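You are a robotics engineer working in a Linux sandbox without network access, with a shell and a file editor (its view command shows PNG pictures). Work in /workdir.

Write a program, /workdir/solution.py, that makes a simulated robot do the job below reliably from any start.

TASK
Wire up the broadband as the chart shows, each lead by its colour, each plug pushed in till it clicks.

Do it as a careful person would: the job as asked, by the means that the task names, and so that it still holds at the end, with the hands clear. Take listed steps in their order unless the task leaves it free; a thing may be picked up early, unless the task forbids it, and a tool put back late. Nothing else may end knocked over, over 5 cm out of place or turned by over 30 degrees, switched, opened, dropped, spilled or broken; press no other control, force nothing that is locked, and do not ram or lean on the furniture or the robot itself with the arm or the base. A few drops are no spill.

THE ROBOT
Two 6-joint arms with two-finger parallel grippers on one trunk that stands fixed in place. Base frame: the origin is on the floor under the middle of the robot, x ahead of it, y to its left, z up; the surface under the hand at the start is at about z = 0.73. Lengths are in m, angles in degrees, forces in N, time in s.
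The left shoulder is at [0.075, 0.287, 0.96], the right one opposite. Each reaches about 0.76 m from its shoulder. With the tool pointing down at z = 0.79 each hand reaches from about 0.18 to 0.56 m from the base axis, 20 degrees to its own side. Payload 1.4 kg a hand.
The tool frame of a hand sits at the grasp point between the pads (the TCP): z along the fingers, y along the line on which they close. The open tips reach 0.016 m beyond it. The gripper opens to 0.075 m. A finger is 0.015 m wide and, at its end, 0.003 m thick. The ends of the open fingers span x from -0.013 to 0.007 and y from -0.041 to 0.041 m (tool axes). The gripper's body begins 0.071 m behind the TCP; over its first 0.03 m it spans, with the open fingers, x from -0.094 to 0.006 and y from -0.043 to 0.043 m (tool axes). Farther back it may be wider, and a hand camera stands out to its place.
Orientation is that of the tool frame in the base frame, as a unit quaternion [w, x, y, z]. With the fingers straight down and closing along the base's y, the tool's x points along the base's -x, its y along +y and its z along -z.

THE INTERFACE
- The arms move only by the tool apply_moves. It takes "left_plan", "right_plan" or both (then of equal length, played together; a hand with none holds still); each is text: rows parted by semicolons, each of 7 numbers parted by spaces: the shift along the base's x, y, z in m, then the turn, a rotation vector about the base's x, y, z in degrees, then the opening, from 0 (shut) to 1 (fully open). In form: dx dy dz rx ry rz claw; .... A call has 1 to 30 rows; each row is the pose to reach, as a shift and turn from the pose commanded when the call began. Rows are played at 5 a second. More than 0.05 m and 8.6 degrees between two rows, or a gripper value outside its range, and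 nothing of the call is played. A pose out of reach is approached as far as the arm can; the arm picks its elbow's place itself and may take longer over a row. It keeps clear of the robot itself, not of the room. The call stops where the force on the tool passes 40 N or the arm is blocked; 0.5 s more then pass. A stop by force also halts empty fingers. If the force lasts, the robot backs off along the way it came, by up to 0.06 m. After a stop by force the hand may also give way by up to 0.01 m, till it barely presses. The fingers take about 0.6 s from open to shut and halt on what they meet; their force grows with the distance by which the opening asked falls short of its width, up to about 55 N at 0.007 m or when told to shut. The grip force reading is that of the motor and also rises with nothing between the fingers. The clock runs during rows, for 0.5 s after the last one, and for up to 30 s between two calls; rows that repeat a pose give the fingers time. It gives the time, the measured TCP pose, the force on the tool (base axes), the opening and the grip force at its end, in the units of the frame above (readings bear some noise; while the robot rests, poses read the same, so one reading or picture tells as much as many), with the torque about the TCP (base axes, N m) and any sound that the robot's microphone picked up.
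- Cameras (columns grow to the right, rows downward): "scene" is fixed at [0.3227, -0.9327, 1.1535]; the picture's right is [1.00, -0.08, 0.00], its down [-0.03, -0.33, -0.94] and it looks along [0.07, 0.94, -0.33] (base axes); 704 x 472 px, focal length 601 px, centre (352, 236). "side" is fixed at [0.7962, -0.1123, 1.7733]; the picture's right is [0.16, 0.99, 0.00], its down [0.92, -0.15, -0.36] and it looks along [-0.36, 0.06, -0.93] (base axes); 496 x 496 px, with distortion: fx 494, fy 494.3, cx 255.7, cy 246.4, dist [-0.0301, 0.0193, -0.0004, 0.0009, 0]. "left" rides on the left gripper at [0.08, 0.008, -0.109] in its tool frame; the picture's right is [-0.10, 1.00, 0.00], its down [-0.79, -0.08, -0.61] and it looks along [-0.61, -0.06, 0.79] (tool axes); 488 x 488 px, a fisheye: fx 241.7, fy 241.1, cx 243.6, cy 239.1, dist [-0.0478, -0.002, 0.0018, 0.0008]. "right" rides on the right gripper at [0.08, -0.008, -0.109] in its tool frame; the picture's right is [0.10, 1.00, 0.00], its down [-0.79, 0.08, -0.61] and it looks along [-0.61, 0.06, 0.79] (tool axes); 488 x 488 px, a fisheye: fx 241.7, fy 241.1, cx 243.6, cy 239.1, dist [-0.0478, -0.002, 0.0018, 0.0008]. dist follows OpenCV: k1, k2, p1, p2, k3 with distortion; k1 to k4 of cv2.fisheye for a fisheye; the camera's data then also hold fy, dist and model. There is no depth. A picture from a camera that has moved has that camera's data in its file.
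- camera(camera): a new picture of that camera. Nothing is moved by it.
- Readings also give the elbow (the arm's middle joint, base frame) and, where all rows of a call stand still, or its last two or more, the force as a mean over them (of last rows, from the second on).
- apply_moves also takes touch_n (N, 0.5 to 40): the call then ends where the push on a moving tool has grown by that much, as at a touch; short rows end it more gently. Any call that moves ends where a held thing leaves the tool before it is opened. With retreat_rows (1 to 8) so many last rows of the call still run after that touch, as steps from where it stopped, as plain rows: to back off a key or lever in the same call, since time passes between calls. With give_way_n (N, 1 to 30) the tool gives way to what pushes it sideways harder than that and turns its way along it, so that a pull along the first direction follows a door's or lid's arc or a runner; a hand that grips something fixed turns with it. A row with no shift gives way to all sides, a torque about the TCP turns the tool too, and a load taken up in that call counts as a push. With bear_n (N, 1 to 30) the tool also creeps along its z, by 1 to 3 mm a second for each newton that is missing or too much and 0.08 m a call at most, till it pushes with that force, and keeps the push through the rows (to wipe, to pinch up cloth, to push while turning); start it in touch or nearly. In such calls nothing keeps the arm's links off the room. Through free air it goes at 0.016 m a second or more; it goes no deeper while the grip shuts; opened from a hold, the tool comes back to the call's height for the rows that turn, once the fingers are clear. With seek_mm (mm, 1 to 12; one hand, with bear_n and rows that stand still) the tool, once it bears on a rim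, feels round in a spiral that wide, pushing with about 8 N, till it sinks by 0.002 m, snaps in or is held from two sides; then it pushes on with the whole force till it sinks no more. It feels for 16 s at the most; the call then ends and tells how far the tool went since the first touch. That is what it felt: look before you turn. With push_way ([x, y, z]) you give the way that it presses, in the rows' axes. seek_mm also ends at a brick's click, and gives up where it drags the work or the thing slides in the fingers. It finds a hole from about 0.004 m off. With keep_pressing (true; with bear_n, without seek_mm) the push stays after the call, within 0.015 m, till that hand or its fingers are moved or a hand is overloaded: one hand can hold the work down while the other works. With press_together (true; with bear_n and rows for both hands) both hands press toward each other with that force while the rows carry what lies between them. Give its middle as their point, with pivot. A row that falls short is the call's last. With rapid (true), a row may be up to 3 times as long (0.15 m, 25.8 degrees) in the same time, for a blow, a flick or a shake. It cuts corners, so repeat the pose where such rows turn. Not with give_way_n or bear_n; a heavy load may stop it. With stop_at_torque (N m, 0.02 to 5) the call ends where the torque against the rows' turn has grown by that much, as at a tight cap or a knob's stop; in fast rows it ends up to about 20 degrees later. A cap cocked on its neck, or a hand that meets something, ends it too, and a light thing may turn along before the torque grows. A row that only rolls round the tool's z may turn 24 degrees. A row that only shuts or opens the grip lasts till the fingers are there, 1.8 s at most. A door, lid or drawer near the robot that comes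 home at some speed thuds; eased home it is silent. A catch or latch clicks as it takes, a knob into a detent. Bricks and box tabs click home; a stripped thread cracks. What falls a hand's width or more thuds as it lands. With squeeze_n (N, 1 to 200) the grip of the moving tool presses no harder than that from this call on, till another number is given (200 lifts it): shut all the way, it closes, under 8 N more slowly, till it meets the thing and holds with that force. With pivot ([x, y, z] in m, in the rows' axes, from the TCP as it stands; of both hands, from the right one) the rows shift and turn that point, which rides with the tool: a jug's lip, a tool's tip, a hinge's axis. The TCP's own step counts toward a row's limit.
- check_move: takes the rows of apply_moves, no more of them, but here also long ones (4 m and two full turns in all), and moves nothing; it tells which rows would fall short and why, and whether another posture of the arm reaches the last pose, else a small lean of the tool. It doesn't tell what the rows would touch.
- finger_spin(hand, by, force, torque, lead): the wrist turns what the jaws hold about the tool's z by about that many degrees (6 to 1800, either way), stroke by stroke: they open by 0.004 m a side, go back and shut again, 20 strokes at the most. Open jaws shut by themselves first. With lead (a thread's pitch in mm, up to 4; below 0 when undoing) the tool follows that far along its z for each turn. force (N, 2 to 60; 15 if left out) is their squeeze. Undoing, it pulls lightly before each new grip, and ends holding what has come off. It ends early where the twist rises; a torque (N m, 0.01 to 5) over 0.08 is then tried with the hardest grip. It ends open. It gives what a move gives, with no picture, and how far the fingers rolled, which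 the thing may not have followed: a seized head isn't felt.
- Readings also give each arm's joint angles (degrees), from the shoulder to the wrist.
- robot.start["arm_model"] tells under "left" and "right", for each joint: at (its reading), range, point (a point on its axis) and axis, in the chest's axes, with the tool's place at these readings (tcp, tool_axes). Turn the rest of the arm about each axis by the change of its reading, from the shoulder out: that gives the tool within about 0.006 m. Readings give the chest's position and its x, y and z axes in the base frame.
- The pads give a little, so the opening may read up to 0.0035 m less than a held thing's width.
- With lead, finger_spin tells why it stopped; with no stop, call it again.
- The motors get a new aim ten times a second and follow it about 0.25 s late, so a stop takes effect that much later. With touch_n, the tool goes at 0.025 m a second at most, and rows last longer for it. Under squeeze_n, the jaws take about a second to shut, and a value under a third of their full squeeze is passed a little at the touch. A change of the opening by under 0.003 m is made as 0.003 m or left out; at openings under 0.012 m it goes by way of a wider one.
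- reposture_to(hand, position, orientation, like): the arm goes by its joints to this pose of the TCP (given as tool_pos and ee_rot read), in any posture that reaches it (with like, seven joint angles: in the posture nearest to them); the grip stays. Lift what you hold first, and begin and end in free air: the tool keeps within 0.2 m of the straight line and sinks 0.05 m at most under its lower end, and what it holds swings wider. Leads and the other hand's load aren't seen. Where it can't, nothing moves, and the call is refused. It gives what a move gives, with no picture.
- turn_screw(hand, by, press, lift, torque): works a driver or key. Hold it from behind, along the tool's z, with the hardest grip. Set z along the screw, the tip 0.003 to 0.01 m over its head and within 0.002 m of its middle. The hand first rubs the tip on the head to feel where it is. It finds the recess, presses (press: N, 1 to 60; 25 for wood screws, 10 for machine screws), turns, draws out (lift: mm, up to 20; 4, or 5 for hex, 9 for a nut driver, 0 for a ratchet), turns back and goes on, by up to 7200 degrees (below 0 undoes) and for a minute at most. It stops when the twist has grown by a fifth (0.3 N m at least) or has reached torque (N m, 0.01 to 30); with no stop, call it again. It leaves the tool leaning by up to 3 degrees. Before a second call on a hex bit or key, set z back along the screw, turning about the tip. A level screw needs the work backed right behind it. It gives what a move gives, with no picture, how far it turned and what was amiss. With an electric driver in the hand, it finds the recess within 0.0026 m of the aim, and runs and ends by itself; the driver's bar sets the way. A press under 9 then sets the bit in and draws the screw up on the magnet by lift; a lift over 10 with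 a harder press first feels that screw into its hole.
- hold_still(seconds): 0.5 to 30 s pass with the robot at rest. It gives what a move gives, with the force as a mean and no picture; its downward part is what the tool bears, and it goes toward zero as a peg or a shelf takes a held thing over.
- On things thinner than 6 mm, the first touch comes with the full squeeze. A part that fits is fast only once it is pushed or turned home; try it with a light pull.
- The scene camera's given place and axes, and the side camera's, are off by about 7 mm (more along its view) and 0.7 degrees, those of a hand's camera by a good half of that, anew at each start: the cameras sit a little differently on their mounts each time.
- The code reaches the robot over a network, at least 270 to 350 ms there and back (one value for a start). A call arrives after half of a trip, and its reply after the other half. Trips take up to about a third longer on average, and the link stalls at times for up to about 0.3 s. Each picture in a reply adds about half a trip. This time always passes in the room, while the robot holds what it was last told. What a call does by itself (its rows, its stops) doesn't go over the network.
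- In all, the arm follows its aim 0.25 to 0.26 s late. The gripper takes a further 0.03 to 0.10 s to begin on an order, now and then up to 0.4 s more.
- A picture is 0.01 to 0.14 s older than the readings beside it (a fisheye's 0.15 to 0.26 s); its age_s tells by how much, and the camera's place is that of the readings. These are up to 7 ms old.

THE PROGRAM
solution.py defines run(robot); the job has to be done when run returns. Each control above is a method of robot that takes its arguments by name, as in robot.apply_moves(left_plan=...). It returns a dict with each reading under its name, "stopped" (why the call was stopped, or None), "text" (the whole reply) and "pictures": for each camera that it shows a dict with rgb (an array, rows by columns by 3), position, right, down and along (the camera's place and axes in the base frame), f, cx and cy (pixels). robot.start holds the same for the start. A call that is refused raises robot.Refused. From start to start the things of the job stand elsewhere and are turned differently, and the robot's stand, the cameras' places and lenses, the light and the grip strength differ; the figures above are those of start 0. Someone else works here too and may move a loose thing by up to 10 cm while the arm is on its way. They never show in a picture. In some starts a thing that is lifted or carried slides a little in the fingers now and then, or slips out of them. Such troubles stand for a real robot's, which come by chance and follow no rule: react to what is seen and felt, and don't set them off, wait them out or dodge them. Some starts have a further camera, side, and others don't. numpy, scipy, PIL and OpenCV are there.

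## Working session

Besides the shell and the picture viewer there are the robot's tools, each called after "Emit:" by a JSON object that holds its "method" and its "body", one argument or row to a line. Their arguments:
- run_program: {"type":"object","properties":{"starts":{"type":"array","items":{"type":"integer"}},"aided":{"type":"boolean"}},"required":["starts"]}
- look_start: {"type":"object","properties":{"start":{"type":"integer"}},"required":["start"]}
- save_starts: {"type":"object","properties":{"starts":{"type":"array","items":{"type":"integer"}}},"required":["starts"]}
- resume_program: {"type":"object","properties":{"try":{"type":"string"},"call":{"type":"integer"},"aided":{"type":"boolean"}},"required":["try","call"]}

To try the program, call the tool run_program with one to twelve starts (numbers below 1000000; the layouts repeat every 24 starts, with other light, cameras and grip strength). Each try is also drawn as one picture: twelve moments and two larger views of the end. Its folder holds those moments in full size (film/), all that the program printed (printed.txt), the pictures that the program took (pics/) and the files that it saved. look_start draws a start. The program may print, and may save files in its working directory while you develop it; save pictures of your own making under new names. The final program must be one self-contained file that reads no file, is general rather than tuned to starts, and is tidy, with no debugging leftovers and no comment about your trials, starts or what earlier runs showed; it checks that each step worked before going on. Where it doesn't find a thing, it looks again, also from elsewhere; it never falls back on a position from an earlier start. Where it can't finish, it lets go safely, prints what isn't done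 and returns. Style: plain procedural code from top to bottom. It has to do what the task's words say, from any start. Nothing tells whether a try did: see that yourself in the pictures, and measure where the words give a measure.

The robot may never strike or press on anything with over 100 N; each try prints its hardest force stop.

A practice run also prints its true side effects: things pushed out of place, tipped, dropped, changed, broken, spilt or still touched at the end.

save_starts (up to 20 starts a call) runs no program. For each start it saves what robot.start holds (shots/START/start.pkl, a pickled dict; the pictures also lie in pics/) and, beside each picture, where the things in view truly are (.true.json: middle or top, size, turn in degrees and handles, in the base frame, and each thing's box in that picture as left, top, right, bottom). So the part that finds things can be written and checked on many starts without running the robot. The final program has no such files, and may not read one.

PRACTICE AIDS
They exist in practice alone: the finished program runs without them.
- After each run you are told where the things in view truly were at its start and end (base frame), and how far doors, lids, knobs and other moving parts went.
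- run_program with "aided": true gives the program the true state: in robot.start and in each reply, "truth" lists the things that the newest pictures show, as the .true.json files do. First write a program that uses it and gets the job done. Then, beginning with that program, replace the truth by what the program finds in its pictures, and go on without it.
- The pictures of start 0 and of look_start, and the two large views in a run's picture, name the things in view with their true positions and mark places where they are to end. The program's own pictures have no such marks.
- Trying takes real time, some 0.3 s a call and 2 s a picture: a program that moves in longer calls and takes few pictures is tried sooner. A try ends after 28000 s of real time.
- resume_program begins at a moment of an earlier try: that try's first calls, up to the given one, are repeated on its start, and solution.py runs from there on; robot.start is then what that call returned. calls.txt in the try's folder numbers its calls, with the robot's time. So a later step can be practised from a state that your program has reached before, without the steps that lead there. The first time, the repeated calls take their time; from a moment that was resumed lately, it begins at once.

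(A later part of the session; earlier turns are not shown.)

```bash
cd /workdir && cat src/50_plugs.py src/55_held.py src/70_order.py
```

```text
# ---------------------------------------------------------------- plugs on the table

def lead_likeness(change):
    """By colour, how much pixels look like that lead (1) and not like the table (0), from their change of tint."""
    light, red, yellow = np.moveaxis(change, -1, 0)
    raw = {'red': (red - 0.5 * np.maximum(yellow, 0)) / 0.9, 'yellow': yellow, 'blue': -(red + 1.2 * yellow) / 1.1}
    coloured = np.clip(4 * np.max(list(raw.values()), 0) - 0.9, 0, 1)
    raw['white'] = (light + 1.5 * np.clip(red - yellow, -0.1, 0.2)) / 0.62 * (1 - coloured)
    raw['black'] = np.minimum((0.7 * red - yellow) / 0.2 + 1.5 * np.maximum(-light - 0.6, 0), -light / 0.34) * (1 - coloured)
    return {colour: np.clip(2 * value - 0.5, 0, 1).astype(np.float32) for colour, value in raw.items()}


def in_view(view, pixels):
    return sample((view['picture']['inside'] & ~view['hidden']).astype(np.float32), pixels) > 0.99


def table_map(view, middle, half, cell):
    """The table about a point as seen from above: where it is in view, and where it looks like each lead."""
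    xs, ys = (m + np.arange(-h, h + 0.01, cell) for m, h in zip(middle[:2], half))
    points = np.stack(np.broadcast_arrays(xs[:, None], ys[None], PLUG_LEVEL), -1)
    pixels = project(view['picture'], view['camera'], points)
    seen = in_view(view, pixels) & ((points[..., 0] < BOXES['board'][0] - 1) | (np.abs(points[..., 1]) > BOXES['board'][3] + 15))
    tint = sample(view['picture']['tint'], pixels)
    usual = np.median(tint[seen], 0) if seen.any() else np.zeros(3)
    tint[~seen] = usual
    coded = np.clip((tint - usual) * 100 + 128.5, 0, 255).astype(np.uint8)
    table = (cv2.medianBlur(coded, 2 * int(35 / cell) + 1) - 128.0) / 100 + usual
    return {'corner': points[0, 0, :2], 'cell': cell, 'seen': seen, 'eye': view['camera'][:3, 3], **lead_likeness(tint - table)}


def map_values(table, layer, points):
    """A layer of the map at a two-dimensional array of places."""
    return sample(np.asarray(layer, np.float32), ((points[..., :2] - table['corner']) / table['cell'])[..., ::-1])


def on_map(eye, points):
    """Where points at any height show on a map that was made from this eye."""
    offsets = np.asarray(points) - eye
    return eye[:2] + offsets[:, :2] * (PLUG_LEVEL - eye[2]) / np.minimum(offsets[:, 2:], -1)


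def distances(table, masks):
    """For each cell of the map, how far it is from the nearest of the masks; 40 at the most."""
    free = ~np.any([np.zeros_like(table['seen']), *masks], 0)
    return cv2.distanceTransform(free.astype(np.uint8), cv2.DIST_L2, 5).clip(0, 40 / table['cell']) * table['cell']


def ring(x, radius):
    angles = np.radians(np.arange(0, 360, 30))
    return np.c_[np.full(12, x), radius * np.cos(angles), radius * np.sin(angles)]


def block(x, width, height, chamfer=0):
    return np.array([[x, a * (width / 2 - p), b * (height / 2 - q)]
                     for a in (-1, 1) for b in (-1, 1) for p, q in ((0, chamfer), (chamfer, 0))])


def plug_parts(kind):
    """A plug's convex parts, by their corners."""
    width, height, length, *nose = PLUGS[kind]
    return {'nose': np.r_[ring(0, nose[0] / 2), ring(length, nose[0] / 2)] if kind == 'barrel' else np.r_[block(0, *nose), block(length, *nose)],
            'body': np.r_[block(-0.3, width, height, 0.6), block(0.3 - BODY, width, height, 0.6)],
            'boot': np.r_[ring(-BODY, 4.3), ring(-BODY - BOOT, 2.9)],
            'cord': np.r_[ring(-BODY - BOOT, 2.2), ring(-BODY - BOOT - 12, 2.2)]}


def lying(kind, x, y, heading):
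    """The pose of a plug that lies flat with its body's middle at x, y."""
    return pose((x, y, PLUGS[kind][1] / 2), (0, 0, heading)) @ pose((BODY / 2, 0, 0))


def middle_of(plug):
    return carry(plug, [-BODY / 2, 0, 0])


def boot_of(plug):
    return carry(plug, [-BODY - BOOT, 0, 0])[:2]


def plug_line(plug):
    return carry(plug, [[0, 0, 0], [-BODY - BOOT, 0, 0]])


def heading_of(frame):
    return np.degrees(np.arctan2(frame[1, 0], frame[0, 0]))


def plug_pattern(table, colour, kind, place, heading):
    """How a lying plug shows on the map, centred on its body: positive on the plug, negative just round it."""
    cell = table['cell']
    half, parts, shapes = int(48 / cell), plug_parts(kind), {}
    parts['top'] = parts['body'][parts['body'][:, 2] > 0]
    parts['ahead'] = np.r_[ring(PLUGS[kind][2] + 5, 4), ring(PLUGS[kind][2] + 16, 4)]
    for name, corners in parts.items():
        flat = on_map(table['eye'], carry(lying(kind, *place, heading), corners))
        canvas = np.zeros((6 * half + 3, 6 * half + 3), np.uint8)
        hull = cv2.convexHull(np.round((((flat - place) / cell + half) * 3 + 1)[:, ::-1] * 16).astype(np.int32))
        shapes[name] = cv2.fillConvexPoly(canvas, hull, 1, shift=4)
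    white = colour == 'white'
    pattern = -1.0 * (cv2.distanceTransform(1 - (shapes['body'] | shapes['boot']), cv2.DIST_L2, 3) < 3 * 3.5 / cell)
    pattern[shapes['ahead'] > 0] = -0.5
    pattern[cv2.dilate(shapes['nose'] * white | shapes['cord'], np.ones((3, 3)), iterations=int(3 / cell)) > 0] = 0
    for name, weight in (('cord', 0.5), ('body', 0.1 if white else 0.7), ('boot', 1), ('top', 1)):
        pattern[shapes[name] > 0] = weight
    return cv2.resize(pattern.astype(np.float32), (2 * half + 1,) * 2, interpolation=cv2.INTER_AREA)


def other_leads(table, colour):
    return np.max([table[other] for other in CHART if other != colour], 0) > 0.5


def match_plug(table, colour, kind, place, headings, reach):
    """The best fit of a lying plug within reach of a place: its score (1 at best) and its pose."""
    cell, best = table['cell'], (-1, None)
    evidence = (2 * table[colour] - 1) * (table['seen'] & ~other_leads(table, colour))
    size = 2 * (int(48 / cell) + int(reach / cell) + 1) + 1
    centre = np.round((np.array(place) - table['corner']) / cell)
    window = cv2.warpAffine(evidence, np.c_[np.eye(2), size // 2 - centre[::-1]], (size, size))
    for heading in headings:
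        pattern = plug_pattern(table, colour, kind, np.array(place), heading)
        score = cv2.matchTemplate(window, pattern, cv2.TM_CCORR) / np.abs(pattern).sum()
        row, column = np.array(np.unravel_index(score[1:-1, 1:-1].argmax(), score[1:-1, 1:-1].shape)) + 1
        if score[row, column] > best[0]:
            shift = np.array([row + peak_offset(*score[row - 1:row + 2, column]),
                              column + peak_offset(*score[row, column - 1:column + 2])]) - len(score) // 2
            best = (score[row, column], lying(kind, *(table['corner'] + (centre + shift) * cell), heading))
    return best


def refit_plug(table, colour, kind, plug, reach):
    """Fits a plug anew near where it was thought to lie."""
    for turns in (np.arange(-16, 17, 4), np.arange(-3, 4, 1)):
        score, plug = match_plug(table, colour, kind, middle_of(plug)[:2], heading_of(plug) + turns, reach)
        reach = 2
    return score, plug


def find_plugs(table, colour):
    """The plugs of one colour that lie on the map: each one's pose, and how well each of the lead's kinds fits it."""
    cell, kinds = table['cell'], list(dict.fromkeys(SOCKETS[socket][0] for socket in CHART[colour]))
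    own = (table[colour] > 0.5) & table['seen']
    own |= (cv2.morphologyEx(own.astype(np.uint8), cv2.MORPH_CLOSE, disc(4.5 / cell)) > 0) & (
        cv2.dilate(other_leads(table, colour).astype(np.uint8), disc(2 / cell)) > 0)
    depth, found = blurred(distances(table, [~own]), 2 / cell), []
    for _ in range(5):
        row, column = np.unravel_index(depth.argmax(), depth.shape)
        if depth[row, column] < 3.3:
            break
        cv2.circle(depth, (int(column), int(row)), int(19 / cell), 0, -1)
        _, rough = match_plug(table, colour, kinds[0], table['corner'] + np.array([row, column]) * cell, range(0, 360, 15), 9)
        turned = lying(kinds[0], *middle_of(rough)[:2], heading_of(rough) + 180)
        _, rough = max((refit_plug(table, colour, kinds[0], way, 6) for way in (rough, turned)), key=lambda fit: fit[0])
        fits = {kind: refit_plug(table, colour, kind, rough, 4) for kind in kinds}
        score, plug = max(fits.values(), key=lambda fit: fit[0])
        if score > LEAST_FIT[colour]:
            found.append((plug, {kind: fit[0] for kind, fit in fits.items()}))
    return found


# ---------------------------------------------------------------- cords on the table

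def trace_cord(table, colour, start, headings, length=CORD):
    """Follows a cord back from a place where it has one of the headings, for as long as it shows.
    Gives a row of x, y and heading for every 5 mm."""
    shown = np.sqrt(blurred(table[colour] * table['seen'], 1.2 / table['cell']))
    hidden = cv2.dilate(other_leads(table, colour).astype(np.uint8), disc(1.5 / table['cell'])) | ~table['seen']
    evidence, turns = np.maximum(shown, 0.3 * hidden).astype(np.float32), np.arange(-20, 21, 4)
    lines, scores = np.array([[[*start, heading]] for heading in headings], float), np.zeros(len(headings))
    best, best_score = lines[0], 0
    for _ in range(int(length / 5)):
        turned = lines[:, -1, 2:] + turns
        places = lines[:, -1:, :2] - 5 * np.stack([np.cos(np.radians(turned)), np.sin(np.radians(turned))], -1)
        ends = np.dstack([places, turned]).reshape(-1, 3)
        totals = (scores[:, None] + map_values(table, evidence, places) - 0.35 - np.square(turns / 32)).ravel()
        ranks = np.argsort(-totals)[:600]
        kept = ranks[np.sort(np.unique(np.round(ends[ranks] / (1.5, 1.5, 6)), axis=0, return_index=True)[1])[:120]]
        lines, scores = np.concatenate([lines[kept // len(turns)], ends[kept, None]], 1), totals[kept]
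        if scores[0] > best_score:
            best, best_score = lines[0], scores[0]
        elif scores[0] < best_score - 4:
            break
    return best


def with_cord(table, colour, plug):
    """A lying plug and its cord; the plug turned round if a cord leaves it only at the other end."""
    cord = trace_cord(table, colour, boot_of(plug), [heading_of(plug)])
    turned = plug @ pose((-BODY, 0, 0), (0, 0, 180))
    other = trace_cord(table, colour, boot_of(turned), [heading_of(turned)]) if len(cord) < 8 else cord
    return (turned, other) if len(other) > len(cord) + 10 else (plug, cord)


def cord_ends(table, colour):
    """Both ends of each longer stretch of a cord on the map, as x, y and the heading out of it."""
    cells, ends = np.argwhere(lead_mask(table, table[colour])), []
    for cell in cells[len(cells) // 8::len(cells) // 4 + 1]:
        x, y, heading = trace_cord(table, colour, table['corner'] + cell * table['cell'], range(0, 360, 15))[-1]
        cord = trace_cord(table, colour, (x, y), [heading + 180])
        ends += [cord[1], cord[-2] + [0, 0, 180]] if len(cord) > 16 else []
    return ends


def lead_mask(table, likeness):
    """Where a lead plainly shows, without specks and glints."""
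    shown = ((likeness > 0.4) & table['seen']).astype(np.uint8)
    _, labels, boxes, _ = cv2.connectedComponentsWithStats(cv2.morphologyEx(shown, cv2.MORPH_OPEN, disc(1 / table['cell'])))
    return (labels > 0) & (np.hypot(boxes[:, 2], boxes[:, 3]) * table['cell'] > 24)[labels]


def covers_of(table, colour, plug, cord):
    """Where other leads lie on a plug or its cord: how far behind the boot, and their colour."""
    line = np.r_[[plug[:2, 3]], cord[:, :2]]
    arcs = np.r_[-BODY - BOOT, 5 * np.arange(len(cord))]
    places = np.arange(arcs[0], arcs[-1])
    points = np.stack([np.interp(places, arcs, values) for values in line.T], -1)[None]
    hidden, found = map_values(table, table[colour], points)[0] < 0.2, []
    for other in set(CHART) - {colour}:
        over = hidden & (map_values(table, lead_mask(table, table[other]), points)[0] > 0.6)
        found += [(place, other) for place in places[1:][over[1:] & over[:-1]]]
    return sorted(found)


def drawn_on(table, line, width):
    """The cells of the map that a line of this width covers."""
    cells = np.round((np.array(line) - table['corner']) / table['cell'])[:, ::-1].astype(np.int32)
    return cv2.polylines(np.zeros(table['seen'].shape, np.uint8), [cells], False, 1, int(width / table['cell'])) > 0


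def site_of(table, colour, plug, seated):
    """What lies about a plug: its cord, the other leads, and maps of the distance to them: to all (room), to their plugs
    and those with an end in a socket (high_room), and to the stretches that hang down from there (air)."""
    cord = trace_cord(table, colour, boot_of(plug), [heading_of(plug)], 250)
    own = drawn_on(table, carry(plug, [[2, 0, 0], [-BODY, 0, 0]])[:, :2], 26) | drawn_on(table, [middle_of(plug)[:2], *cord[:, :2]], 18)
    masks = {other: lead_mask(table, table[other] * ~(own & (other == colour))) for other in CHART}
    hanging = [masks[COLOUR[socket]] & drawn_on(table, on_map(table['eye'], plug_line(socket_pose(socket))), 170) for socket in seated]
    bodies = [cv2.morphologyEx(mask.astype(np.uint8), cv2.MORPH_OPEN, disc(4 / table['cell'])) for mask in masks.values()]
    return SimpleNamespace(table=table, plug=plug, cord=cord, masks=masks, room=distances(table, masks.values()),
                           high_room=distances(table, bodies + [masks[COLOUR[socket]] for socket in seated]), air=distances(table, hanging))


def room_about(site, layer, plug, rear, front, width):
    """The least distance in a rectangle that is given in a plug's frame."""
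    points = np.stack(np.broadcast_arrays(np.linspace(rear, front, 14)[:, None], np.linspace(-width, width, 14) / 2, 0), -1)
    return map_values(site.table, layer, carry(plug, points)).min()


# ---------------------------------------------------------------- a plug seen from behind

def ground_likeness(view, tint):
    """How much tints look like the table or the board in this view, in light or shade."""
    change = (tint - view['ground'])[..., 1:]
    nearest = np.clip(change @ WOOD_TINT / (WOOD_TINT @ WOOD_TINT), 0, 1.3)[..., None] * WOOD_TINT
    return np.exp(-np.square((change - nearest) / (0.08, 0.11)).sum(-1))


def cross_edges(view, kind, plug):
    """Seen from behind, a plug's cross edges lie at angles about its y axis through the camera. Gives the camera's
    place in the plug's frame, angles, and at each how plain an edge is and how much ground shows, both for a strip
    over the middle and for one beside the boot."""
    width, height = PLUGS[kind][:2]
    camera = inverse(plug) @ view['camera']
    eye = camera[:3, 3]
    corners = np.array([[-BODY, height / 2], [0, height / 2 + 1]]) - eye[::2]
    rear, front = np.arctan2(corners[:, 1], corners[:, 0])
    angles = np.arange(rear - 0.3, front + 0.2, 0.0008)
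    reach = np.interp(angles, [rear, max(front, rear + 0.01)], np.linalg.norm(corners, axis=1))
    plainness, ground = [], []
    for across in (np.linspace(-1, 1, 9) * (width / 2 - 2.5), np.outer([-1, 1], np.linspace(3.9, width / 2 - 1.2, 4)).ravel()):
        pixels = project(view['picture'], camera, np.stack(np.broadcast_arrays(
            (eye[0] + reach * np.cos(angles))[:, None], across, (eye[2] + reach * np.sin(angles))[:, None]), -1))
        strip = np.sqrt(np.abs(sample(view['picture']['colour'], pixels, cv2.INTER_CUBIC)) + 5)
        steps = np.gradient(gaussian_filter1d(strip, 4, axis=0), axis=0) * 10
        step = (np.median(steps, 1) + steps.mean(1)) / 2
        plainness.append(np.log1p(np.sqrt(step.mean(1) ** 2 + 4 * step.var(1)) / 0.15))
        ground.append(ground_likeness(view, sample(view['picture']['tint'], pixels).mean(1)))
    return eye, angles, plainness, ground


def fit_from_behind(view, kind, plug, steps, trust):
    """The likeliest of the given steps (ahead, up, nose down) of a plug about its middle, and how well it fits.
    The trust says how strongly small steps are preferred."""
    width, height, length, _, nose_height = PLUGS[kind]
    eye, angles, (middle, sides), (middle_ground, sides_ground) = cross_edges(view, kind, plug)
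    ahead, up, turn = steps.T[..., None] * [[[1]], [[1]], [[np.pi / 180]]]

    def angle_of(x, z):
        x = np.array(x, float) + BODY / 2
        return np.arctan2(up - x * np.sin(turn) + z * np.cos(turn) - eye[2], ahead - BODY / 2 + x * np.cos(turn) + z * np.sin(turn) - eye[0])

    def between(low, high, values):
        return np.interp(np.linspace(low, high, 12), angles, values)

    top = height / 2 - ROUNDING
    nose, front, rear, bottom = angle_of([length, -ROUNDING, ROUNDING - BODY, ROUNDING - BODY], np.array([nose_height / 2, top, top, -top])).T
    shown, highest = np.clip((front - rear) / 0.02, 0, 1), np.maximum(front, rear)
    score = (np.interp(highest, angles, middle) + np.interp(bottom, angles, sides) + shown * (np.interp(rear, angles, middle) - 0.7)
             + 0.5 * np.clip((nose - highest) / 0.012, 0, 1) * (np.interp(nose, angles, middle) - 1.2))
    for low, high, plainness, weight in ((rear, front, middle, np.clip((front - rear) / 0.02 - 1, 0, 1)), (bottom, rear, sides, 0.6)):
        inside = between(low + 0.014, high - 0.014, plainness)
        score -= weight * (inside.max(0) + inside.mean(0) - 1) / 2
    score += 1.5 * (between(highest, highest + 0.03, middle_ground) - 2 * between(highest - 0.04, highest, middle_ground)).mean(0)
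    score += (between(bottom - 0.03, bottom, sides_ground) - between(bottom, bottom + 0.03, sides_ground)).mean(0)
    best = np.argmax(score - trust * (np.log1p(np.square(steps / (2, 1, 2)).sum(1)) + np.square(steps[:, 0] / 4)))
    return plug @ nudged(np.eye(4), np.array([steps[best, 0], 0, steps[best, 1], 0, steps[best, 2], 0]), np.array([-BODY / 2, 0, 0])), score[best]


def fit_held(view, kind, plug, trust):
    """Where a plug sits between the fingers, from where it was thought to sit, and how well that fits."""
    grid = np.stack(np.meshgrid(np.arange(-4, 4.1, 1), np.arange(-6, 6.1, 0.2), np.arange(-30, 30.1, 1)), -1)
    return fit_from_behind(view, kind, plug, grid.reshape(-1, 3), trust)


# ---------------------------------------------------------------- the order of the work

def socket_pose(socket):
    """The pose of a plug that is home in the socket."""
    return pose((BOXES[socket[0]][0] - SEAT, *SOCKETS[socket][1:]))


def cord_between(plug, other):
    """The likely line of a cord, seen from above, from one of its plugs to the other."""
    part = np.linspace(0, 1, 21)[:, None]
    for reach in range(10, 300, 10):
        line = ((1 - part) ** 2 * ((1 + 2 * part) * boot_of(plug) - 3 * part * reach * plug[:2, 0])
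                + part ** 2 * ((3 - 2 * part) * boot_of(other) - 3 * (1 - part) * reach * other[:2, 0]))
        if np.linalg.norm(np.diff(line, axis=0), axis=1).sum() > CORD:
            break
    return np.r_[[plug[:2, 3]], line, [other[:2, 3]]]


def towed(plug, other):
    """Where a lying plug comes to rest when its lead's other plug is taken to the given pose."""
    span = boot_of(plug) - boot_of(other)
    excess = np.linalg.norm(span) - CORD_SPAN
    if excess <= 0:
        return plug
    turn = (np.degrees(np.arctan2(span[1], span[0])) - heading_of(plug) + 180) % 360 - 180
    return nudged(plug, np.r_[-excess * unit(span), 0, 0, 0, turn * min(excess / 80, 0.8)], np.r_[boot_of(plug), 0])


def distance_to(line, point):
    legs = np.diff(line, axis=0)
    part = np.clip(((point - line[:-1]) * legs).sum(1) / ((legs * legs).sum(1) + 1e-9), 0, 1)
    return np.linalg.norm(line[:-1] + part[:, None] * legs - point, axis=1).min()


def crossed_legs(line, other):
    """Which legs of the other line the line crosses."""
    def left_of(a, b):
        legs, to = np.diff(a, axis=0)[:, None], b[None] - a[:-1, None]
        return legs[..., 0] * to[..., 1] > legs[..., 1] * to[..., 0]

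    return (np.diff(left_of(line, other), axis=1) & np.diff(left_of(other, line), axis=1).T).any(0)


def hindrance(plug, own_cord, socket, cord, moved):
    """How much another cord is in a plug's way: by lying at it, or over its cord so that the two would hook.
    Moved tells for each end of that cord whether it has been laid anew, and so lies on top."""
    doubt = 22 if any(moved) else 8
    on_top = np.where(np.repeat(moved, (len(cord) - 1) // 2), 1.0, 0.25)
    way = np.array([middle_of(plug)[:2], boot_of(socket_pose(socket)) + [10, 0]])
    costs = []
    for offset in np.array([[0, 0], [1, 0], [-1, 0], [0, 1], [0, -1]]) * doubt:
        over = (crossed_legs(own_cord, cord + offset) * on_top).max()
        hooks = crossed_legs(way, cord + offset).sum() % 2 or crossed_legs(way, cord + offset).any() * 0.3
        costs.append(4 * np.exp(-(distance_to(cord + offset, way[0]) / 24) ** 2) + over * (1.2 * hooks + (0.3 if all(moved) else 0.7)))
    return np.mean(costs)


def first_choices(job, seated):
    """For each lying plug, the cost of the best order that begins with it: cords that lie over plugs, hook and drag."""
    plugs = job.plugs

    @functools.cache
    def lead(socket, home, mate_home):
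        ends = []
        for end, done, mate_done in ((socket, home, mate_home), (MATE[socket], mate_home, home)):
            place = socket_pose(end) if done or end not in plugs else plugs[end]
            ends.append(towed(place, socket_pose(MATE[end])) if mate_done and not done and MATE[end] not in seated else place)
        return *ends, cord_between(*ends)

    @functools.cache
    def between(socket, mate_home, other, moved):
        plug, _, own_cord = lead(socket, False, mate_home)
        return hindrance(plug, own_cord[:15 if mate_home else 20], socket, lead(other, *moved)[2], moved)

    @functools.cache
    def first_end(socket):
        goal, mate, _ = lead(socket, True, False)
        gap = (goal[1, 3] - mate[1, 3]) * np.sign(plugs[socket][1, 3] - mate[1, 3])
        return np.linalg.norm(boot_of(mate) - boot_of(lead(socket, False, False)[1])) / 50 + 5 * np.clip((50 - gap) / 70, 0, 1)

    @functools.cache
    def choices(done):
        costs = {}
        for socket in sorted(set(plugs) - done):
            cost = job.setbacks[socket] * 0.6 ** (len(done) - len(seated)) + (0 if MATE[socket] in done else first_end(socket))
            for colour, (a, b) in CHART.items():
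                if colour != COLOUR[socket]:
                    cost += between(socket, MATE[socket] in done, a, (a in done, b in done))
                    if not {a, b} <= done and not {a, b} & (done - seated):
                        cost += max((3 * np.exp(-max(arc, 0) / 250) for arc, other in job.covers.get(socket, []) if other == colour), default=0)
            later = choices(done | {socket})
            costs[socket] = cost + min((value + 0.15 * (SOCKETS[other][1] * SOCKETS[socket][1] < 0) for other, value in later.items()), default=0)
        return costs

    return choices(frozenset(seated))
```

```bash
cd /workdir && cat dev/hooks.py src/03_font.py dev/build.py; dev/rep.sh 019 | cut -c1-420
```

```text
# ================= development hooks
import pickle, time, os, sys, traceback, copy
np.set_printoptions(precision=2, suppress=True, linewidth=250, legacy='1.25')
LOG=[];TXT=open('log.txt','w');CALLS=[0];LAST={};CUR={}
def say(*a):
    print('[%d %.0fs]'%(CALLS[0],CUR['rig'].reading['time_s'] if 'rig' in CUR else 0),*a,file=TXT,flush=True)
_look,_play=look,play
def state_of(rig): return copy.deepcopy({k:x for k,x in vars(rig).items() if k not in('robot','reading','marks')})
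def true_board():
    b=np.array(BOARD_NEAR[:2])+CUR['rig'].errors[:2]
    return CUR.get('TB',pose((round((b[0]-11.3)/50)*50+11.3,round((b[1]-20)/50)*50+20,730)))
def true_plug(colour,kind,near):
    B=true_board();T=[t for t in LAST.get('truth') or [] if t['name']==colour+' plug']
    if not T: return None
    t=min(T,key=lambda t:np.linalg.norm(carry(inverse(B),np.array(t['centre'])*1000)-middle_of(near)))
    yaw=(t['yaw']+90-heading_of(near)+90)%180-90+heading_of(near)
    return pose(carry(inverse(B),np.array(t['centre'])*1000),(0,0,yaw))@pose(turn=(0,90-t['tilt'],0))@pose((-(PLUGS[kind][2]-BODY-BOOT)/2,0,0))
def versus(plug,socket=None):
    s=socket or CUR['socket'];k=SOCKETS[s][0];tp=true_plug(COLOUR[s],k,plug)
    if tp is None: return ''
    a=inverse(plug)@tp
    return 'true-est nose %s pitch/yaw %s'%(carry(a,[PLUGS[k][2],0,0])-[PLUGS[k][2],0,0],turn_of(a)[1:])
def snap(rig,hand):
    r=rig.robot.camera(camera=hand);CALLS[0]+=1;LAST['truth']=r.get('truth');LAST['raw']=r['pictures'][hand]
    f=sys._getframe(1);tag=f.f_code.co_name if f.f_code.co_name!='look' else next(g for g in(sys._getframe(k).f_code.co_name for k in(3,4)) if g!='look_from')
    LOG.append(dict(call=CALLS[0],tag=tag,h=hand,pic=LAST['raw'],truth=LAST['truth'],T=tool_now(rig,hand)@rig.mounts[hand],M=rig.mounts[hand].copy(),w=read_width(rig,hand),socket=CUR.get('socket'),r={k:x for k,x in rig.reading.items() if k not in('pictures','truth','arm_model')},state=state_of(rig)))
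    return prepared(r['pictures'][hand])
def look(rig,hand,*a,**k):
    before=tool_now(rig,hand);v=_look(rig,hand,*a,**k);now=tool_now(rig,hand)
    LOG[-1].update(T=v['camera'],n=v['marks'],state=state_of(rig))
    say('LOOK #%d'%(len(LOG)-1),LOG[-1]['tag'],hand,'marks',v['marks'],'tool',now[:3,3],'corr',difference(now,before),'sd',np.sqrt(np.diag(v['covariance'])))
    return v
def play(rig,hand,steps,**o):
    CUR['rig']=rig;CUR['hand']=hand
    a=read_tool(rig.reading,hand);s=_play(rig,hand,steps,**o);CALLS[0]+=1;r=rig.reading
    extra=[l for l in r['text'].split('\n') if not l.startswith(('left','right','time_s','chest','stops so far'))]
    f=sys._getframe(1)
    while f.f_code.co_name in('shift','move'): f=f.f_back
    say('  mv',f.f_code.co_name,hand[0],len(steps),np.array(steps[-1],float),'short',np.array(steps[-1])-difference(read_tool(r,hand),a),'F',read_force(rig,hand),'w %.1f/%.0f g%.0f'%(read_width(rig,hand),rig.openings[hand],r[hand+'_grip_force']),o or '',extra or '')
    return s
def wrap(name,before=None,after=None):
    if name not in globals(): return
    f=globals()[name]
    def g(*a,**k):
        if before: before(*a,**k)
        out=f(*a,**k)
        if after: after(out,*a,**k)
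        return out
    globals()[name]=g
def brief(p): return '%s %.0f'%(middle_of(p)[:2].round(),heading_of(p))
def b_inspect(rig,job,s):
    CUR['socket']=s;CUR['rig']=rig;say('==== WIRE',COLOUR[s],s,brief(job.plugs[s]))
    pickle.dump((CALLS[0],state_of(rig),job,rig.reading|{'pictures':None}),open('state_%d.pkl'%CALLS[0],'wb'))
def a_inspect(o,rig,job,s):
    LOG[-1].update(plug=job.plugs.get(s),seated=set(rig.seated))
    say('INSPECT #%d'%(len(LOG)-1),rig.active,o[1],*((brief(job.plugs[s]),versus(job.plugs[s]) if o[1] else '','covers',list({c:a for a,c in job.covers.get(s,[])[::-1]}.items())) if s in job.plugs else ['[none] 0']))
wrap('inspect',b_inspect,a_inspect)
wrap('wire',None,lambda o,rig,job,s,*a:say('==== RESULT',COLOUR[s],s,o))
wrap('survey',None,lambda o,rig,job:[say('SEEN',COLOUR[s],s,brief(p),list({c:a for a,c in job.covers.get(s,[])[::-1]}.items())) for s,p in job.plugs.items()])
wrap('guess_plug',None,lambda o,rig,job,s,t:say('GUESS',s,brief(job.plugs[s]) if s in job.plugs else None))
def site_picture(site,e,plan):
    T=site.table;xs,ys=(T['corner'][j]+np.arange(T['seen'].shape[j])*T['cell'] for j in (0,1))
    im=(255*(sample(e['pic']['rgb'].astype('f4'),project(e['pic'],e['T'],np.stack(np.broadcast_arrays(xs[:,None],ys[None],7),-1)))/255)**0.7).astype('u1')[...,::-1].copy()
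    im[(site.room>0)&(site.room<1)]=(255,0,255);im[(site.air>0)&(site.air<1)]=(255,255,255)
    px=lambda q:np.round((np.array(q)[...,:2]-T['corner'])/T['cell'])[...,::-1].astype(np.int32)
    def rect(pl,a,b,w,col): cv2.polylines(im,[px(carry(pl,[[a,w/2,0],[b,w/2,0],[b,-w/2,0],[a,-w/2,0]]))],True,col,1)
    rect(site.plug,-BODY,0,15,(0,255,0))
    for q in px(site.cord): cv2.circle(im,tuple(q.tolist()),1,(255,255,0),-1)
    if plan:
        rect(plan[1],-BODY/2-9,-BODY/2+9,plan[2]+6,(0,0,0));rect(plan[5],-BODY,0,15,(255,255,255));cv2.arrowedLine(im,*map(tuple,px([plan[3][:3,3],plan[4][:3,3]]).tolist()),(0,0,0),1)
    return im[::-1,::-1].copy()
def a_plan(o,rig,s,site,opts):
    say('SHIFTS',len(opts),o and (o[0],brief(o[1]),o[2],o[4][:3,3],brief(o[5])));cv2.imwrite('site_%03d.png'%(len(LOG)-1),site_picture(site,LOG[-1],o))
wrap('plan_shift',None,a_plan)
wrap('hook_on',None,lambda o,*a:o and say('HOOK',o))
wrap('is_home',lambda rig,job,s:CUR.update(socket=s),lambda o,rig,job,s:o or say('NOT HOME',s))
wrap('way_out',None,lambda o,*a:say('WAYOUT',o[:2,3]) if o[:3,3].any() else None)
wrap('set_astride',None,lambda o,rig,h,t:say('GRIP',h,'width %.1f'%read_width(rig,h),'pitch %.0f'%np.degrees(np.arccos(-t[2,2])),'off',difference(tool_now(rig,h),t)[:3]))
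wrap('first_choices',None,lambda o,*a:say('ORDER',' '.join(COLOUR[e][:3]+'LR'[CHART[COLOUR[e]].index(e)]+' %.1f'%o[e] for e in sorted(o,key=o.get))))
def a_fit(o,view,kind,plug,*a):
    t=LOG[-1]['T']@inverse(LOG[-1]['M']);c=inverse(plug)@o[0];LOG[-1].update(plug=plug,kind=kind,colour=COLOUR[CUR['socket']],held=inverse(t)@plug,fitted=inverse(t)@o[0])
    tp=true_plug(COLOUR[CUR['socket']],kind,plug)
    f=lambda c:'(%.1f %.1f %.0f)'%(*(carry(c,[PLUGS[kind][2],0,0])[::2]-[PLUGS[kind][2],0]),turn_of(c)[1])
    say('HELD #%d score %.1f fit'%(len(LOG)-1,o[1]),f(c),'true',None if tp is None else f(inverse(plug)@tp))
wrap('fit_held',None,a_fit)
def b_press(rig,hand,s,travel,force):
    CUR['x0']=tool_now(rig,hand)[:3,3];k=SOCKETS[s][0];tp=true_plug(COLOUR[s],k,socket_pose(s))
    CUR['nose']='' if tp is None or travel[0]<=0 else 'true nose (%.1f %.1f %.1f) tilt %.0f'%(*(carry(tp,[PLUGS[k][2]-SEAT,0,0])-socket_pose(s)[:3,3]),turn_of(tp)[1])
wrap('press',b_press,lambda o,rig,hand,s,travel,force:say('PRESS',SOCKETS[s][0],o,np.round(travel,1),force,'went',(tool_now(rig,hand)[:3,3]-CUR['x0']).round(1),CUR['nose']))
wrap('stands_out',None,lambda o,v,s:(LOG[-1].update(plug=socket_pose(s)),say('HOME? #%d'%(len(LOG)-1),s[1],np.round(o,1),versus(socket_pose(s),s)[:32])))
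def dump(): pickle.dump(LOG,open('log.pkl','wb'))
_run=run
def run(robot):
    try:
        if 'RESUME' in globals():
            CALLS[0],state,job,reading=pickle.load(open('/workdir/runs/%s/state_%d.pkl'%RESUME,'rb'))
            rig=SimpleNamespace(robot=robot,reading=robot.start if 'left_tool_pos' in robot.start else reading,marks=board_marks(),**state);CUR['rig']=rig;vars(rig).setdefault('grounds',{h:np.zeros(3) for h in SIDE});vars(job).setdefault('covers',{});job.misses=[m for m in job.misses if m.ndim==2]
            globals().get('experiment',work)(rig,job)
        else: _run(robot)
    except Exception: say(traceback.format_exc())
    say('END');dump()
# Letters as an advance and pen strokes (x y x y ...), in hundredths of the type size.
LETTERS = {
    ' ': (28,),
    '1': (56, '12 52 30 63 30 6', '12 5 47 5'),
    '2': (56, '11 52 17 61 28 64 39 61 44 51 40 40 15 18 10 6 46 6'),
    'A': (72, '10 6 36 63 62 6', '20 23 52 23'),
    'B': (72, '42 36 52 39 56 49 54 59 43 63 14 63 14 6 44 6 56 9 61 20 57 31 42 36 14 36'),
    'C': (72, '61 53 52 62 39 64 20 57 11 35 20 12 39 5 53 8 62 17'),
    'D': (72, '14 6 14 63 36 63 54 56 61 35 54 13 37 6 14 6'),
    'E': (67, '56 63 14 63 14 6 57 6', '14 35 52 35'),
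    'F': (61, '52 63 14 63 14 6', '14 32 50 32'),
    'H': (72, '14 6 14 63', '58 6 58 63', '14 35 58 35'),
    'I': (28, '14 63 14 6'),
    'K': (72, '14 6 14 63', '60 63 16 26', '32 37 62 6'),
    'L': (61, '14 63 14 6 52 6'),
    'N': (72, '14 6 14 63 58 6 58 63'),
    'O': (78, '39 64 59 57 67 35 59 12 39 5 19 12 11 35 19 57 39 64'),
    'P': (67, '14 6 14 63 42 63 53 58 56 47 52 35 41 30 14 30'),
    'R': (72, '14 6 14 63 45 63 56 58 59 48 55 37 44 32 14 32', '42 30 60 6'),
    'S': (67, '54 53 46 63 33 64 19 61 13 50 20 40 48 30 56 19 49 7 33 4 17 8 10 18'),
    'T': (61, '7 63 54 63', '30 63 30 6'),
    'U': (72, '13 63 13 26 19 10 36 5 53 10 59 26 59 63'),
    'V': (67, '8 63 33 6 59 63'),
    'W': (94, '8 63 26 6 47 62 68 6 86 63'),
}

import glob,sys,os
def text(upto='99',extra=''):
    return ''.join(open(f).read() for f in sorted(glob.glob('/workdir/src/*.py')) if os.path.basename(f)[:2]<=upto)+extra
def load(upto='99'):
    import types
    open('/workdir/dev/_lib.py','w').write(text(upto))
    import importlib;sys.path.insert(0,'/workdir/dev');import _lib;return _lib
if __name__=='__main__':
    open('/workdir/solution.py','w').write(text('99',''.join(open(f).read() for f in sys.argv[1:])))
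== 019_start24 [374 616s] END
[32 43s] survey
@83 bla/BAC #26r [-168 -352 ] 12 ERR[-3.41  0.04  0.  ] g11.0/p36 P+ -> home
@210 blu/ROU #63r [-127 193 ] 76 S g14.3/p14 -> shifted
@229 blu/ROU #65l [-180 131 ] 87 g0.0/p36 -> not gripped
@242 red/ROU #67l [-75 124 ] 14 S g2.6/p14 -> shifted
@282 red/TEL #76l [-61 277 ] 18 g14.1/p36 P-[13.8 0. -1.5] 22 went [12.3 -1.1 -1.2] n (-3.1 1.0 1.4) tilt -1 STOP(press) P+ -> home
@308 blu/ROU #83r [-159 171 ] 76 S g2.0/p14 -> shifted
plain: 8
== 019_start34 [621 1100s] END
[32 43s] survey
@32 bla/BAC #12r [-217 -290 ] -8 ERR[-3.56  0.49  0.  ] S g11.0/p14 -> shifted
@46 bla/BAC #16r [-218 -191 ] -14 -> put off/lost
@52 yel/FIB #17l [-65 -35 ] 24 g14.2/p39 P-[15.1 -1. 0.9] 22 went [10.3 -2. 1.8] n (-3.0 2.3 -1.0) tilt 0 STOP(press) P-[0 0 0] 28 went [1.9 0.3 1. ] P-[-13. 0. 0.] -16 went [-3.5 -1.3 -0.9] STOP(push_home) STOP(rise) STOP(lay_down) -> no click
@89 yel/ROU #25l [-75 134 ] 51 -> put off/lost
@119 bla/BAC #35r [-336 -286 ] -78 ERR[ 18.66 158.39   0.  ] S g1.7/p40 off[1.7, -2.89, 6.37] -> shifted
    [169 309s] GUESS ('BACKUP', '12 V') None
    [178 326s] GUESS ('FIBRE', 'LAN') [13. -6.] 8
    [178 326s] GUESS ('FIBRE', 'POWER') [-167. -306.] -42
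@167 bla/BAC #45r [none] 0 UNSEEN -> lost
[178 326s] survey
@202 blu/ROU #58l [-75 214 ] 52 -> put off/lost
@230 blu/ROU #66l [-76 213 ] 52 S g2.3/p14 -> shifted
@244 blu/ROU #68l [-121 93 ] 17 -> put off/lost
@246 red/ROU #69l [-100 142 ] 51 S g5.2/p14 -> shifted
@284 blu/ROU #79l [-39 186 ] 23 ERR[-15.94   7.22  49.96] S g2.0/p14 -> shifted
@300 blu/ROU #81l [-81 73 ] 61 g14.2/p36 W P-[14.9 0.7 -3.1] 22 went [ 3.6 1.8 -10.2] n (-4.1 0.4 3.0) tilt 0 STOP(press) P-[0 0 0] 28 went [0. 0.4 1.3] P+ -> home
@361 bla/FIB #100r [ -68 -341 ] -68 S g1.7/p14 -> shifted
@379 bla/FIB #102l [-145 -324 ] 127 S g11.0/p0 -> shifted
@396 bla/BAC #104r [-126 -371 ] -100 ERR[-17.81  23.58   0.  ] g11.3/p30 off[8.07, -1.65, 11.64] HELD#106 s5.7 fit[1.8, 2.8, 8.0] true[-7.0, 6.7, 7.0] P-[12.6 -0.2 0.7] 22 went [11.3 1.8 -1.8] n (-12.3 0.0 2.4) tilt -1 STOP(press) P+ -> home
    [424 783s] GUESS ('FIBRE', 'LAN') [17.  2.] -15
@422 yel/FIB #111r [17 2 ] -15 UNSEEN S g2.3/p14 -> shifted
@438 yel/FIB #114l [-20 1 ] -2 ERR[ 7.28  6.28 14.58] g14.2/p39 HELD#116 s2.6 fit[-0.0, 0.4, -0.0] true[9.6, 13.9, -7.0] HELD#120 s5.3 fit[-1.4, -8.1, 30.0] true[10.1, 14.2, -8.0] -> no click
@469 yel/FIB #121l [-18 2 ] -5 ERR[11.44  1.29 12.82] g14.2/p39 HELD#123 s3.2 fit[-0.1, -1.4, 4.0] true[10.3, 12.4, -3.0] HELD#127 s5.6 fit[-0.4, -6.9, 30.0] true[10.7, 12.9, -4.0] -> no click
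@498 yel/FIB #128l [-17 5 ] -6 ERR[ 9.14  1.05 12.82] g14.2/p39 HELD#130 s5.2 fit[0.6, 9.3, -10.0] true[9.4, 13.0, -3.0] -> no click
@518 yel/FIB #131l [-9 5 ] -18 ERR[ 1.22  6.46 11.94] S g2.6/p14 off[-2.45, -0.06, 4.2] -> shifted
[568 1012s] survey
plain: 8
== 019_start40 [388 646s] END
[32 44s] survey
@132 red/TEL #40l [-83 267 ] 5 -> put off/lost
@136 bla/FIB #41r [ -64 -202 ] -4 S g5.7/p28 -> shifted
@176 blu/DRI #49r [-126 8 ] -33 -> put off/lost
@230 blu/DRI #64l [-117 13 ] -30 S g1.9/p0 -> shifted
@245 red/TEL #66l [-82 267 ] 3 -> put off/lost
@271 red/TEL #74l [-79 267 ] 39 -> put off/lost
@273 blu/ROU #76l [-270 41 ] -150 S g4.7/p14 -> shifted
@289 blu/ROU #78l [-242 33 ] -111 g14.1/p36 HELD#80 s7.5 fit[1.0, 0.5, 3.0] true[2.1, -1.8, 4.0] P-[16.2 0.4 0.3] 22 went [ 9.5 -0.7 1.8] n (-3.1 1.0 -1.7) tilt 4 STOP(press) P-[0 0 0] 28 went [0. 0. 0.3] P-[-9.2 0. 0. ] -16 went [-1. -0.5 -1. ] HELD#84 s6.0 fit[-0.1, 4.8, -5.0] true[2.8, 4.7, -7.0] P-[15.8 -1. 0.6] 22 went [ 1.6 0.9 -4.6] n (-2.1 2.0 -2.0) tilt 0 STOP(press) P-[0 0 0] 28 went [-0.1 -0.9 -0.1] HELD#8
plain: 9
== 019_start41 [336 582s] END
[32 46s] survey
@58 bla/BAC #19r [-121 -348 ] -94 g11.1/p36 W P-[12.1 -0.3 -0.2] 22 went [8.5 0.8 0.1] n (-4.3 0.0 0.0) tilt 0 STOP(press) P+ -> home
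@86 whi/DRI #26r [-153 -170 ] -25 g12.0/p36 W P-[8.6 0.3 0.4] 22 went [8.1 1.3 0.2] n (-4.8 -0.8 -1.0) tilt 0 STOP(press) P+ -> home
@163 blu/DRI #47r [-95 119 ] 6 -> put off/lost
@270 blu/ROU #76r [-141 187 ] 82 S g17.6/p14 -> shifted
@284 blu/ROU #78r [-139 118 ] 61 g14.1/p36 P-[16.2 -1.3 0.6] 22 went [ 5.2 -2.5 -1.3] n (-5.1 1.0 -1.0) tilt 0 STOP(press) P+ -> home
plain: 7
== 019_start45 [344 558s] END
[32 42s] survey
@32 bla/FIB #12r [-139 -277 ] 6 g11.0/p39 STOP(press) P+ -> home
@85 whi/DRI #26r [-137 -89 ] -4 g12.0/p36 P-[10.5 0.1 1.9] 22 went [ 7.5 -0.5 2.6] n (-7.8 -0.8 -2.0) tilt 0 STOP(press) P+ -> home
@111 whi/BAC #33r [-122 2 ] 37 g15.0/p36 P-[ 8.6 0.8 -1.7] 22 went [ 7.3 2. -0.3] n (-2.1 -1.0 1.2) tilt 2 STOP(press) P+ -> home
@159 blu/ROU #46r [-117 163 ] 66 g14.0/p36 W HELD#48 s6.1 fit[1.0, 0.4, 0.0] true[4.0, 6.1, -1.0] P+ -> home
@184 red/ROU #53l [-125 263 ] -35 g14.2/p36 STOP(press) P-[15.9 0.4 2.1] 22 went [3.5 1.1 3.2] n (-4.0 0.0 -2.0) tilt 0 STOP(press) P-[0 0 0] 28 went [-0.3 1.8 1.8] P+ -> home
@223 yel/ROU #64l [-114 55 ] -4 S g2.6/p14 -> shifted
@289 red/TEL #80l [-65 337 ] 16 g14.0/p36 P-[13.7 -1.2 -0.6] 22 went [ 9.8 -2. 0.4] n (-2.1 1.4 0.4) tilt -1 STOP(press) P+ -> home
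plain: 4
== 019_start47 [398 646s] END
    [32 43s] GUESS ('FIBRE', 'POWER') [-329.   47.] 86
[32 43s] survey
@156 blu/ROU #48l [-121 205 ] 76 S g14.4/p14 -> shifted
@218 yel/ROU #64l [-125 12 ] 18 g14.1/p36 P-[15.2 0.4 1.1] 22 went [13.6 0.7 0.8] n (-3.1 0.0 -0.6) tilt -1 STOP(press) P+ -> home
@244 yel/FIB #71l [-79 -88 ] -20 S g14.1/p14 -> shifted
@288 bla/FIB #80r [ -69 -373 ] -56 S g11.2/p0 -> shifted
@305 bla/FIB #82r [ -89 -365 ] -71 S g11.2/p14 -> shifted
@319 bla/FIB #84r [ -95 -349 ] -70 S g11.2/p14 -> shifted
@333 bla/FIB #86r [-111 -338 ] -79 S g10.9/p0 -> shifted
plain: 9
```

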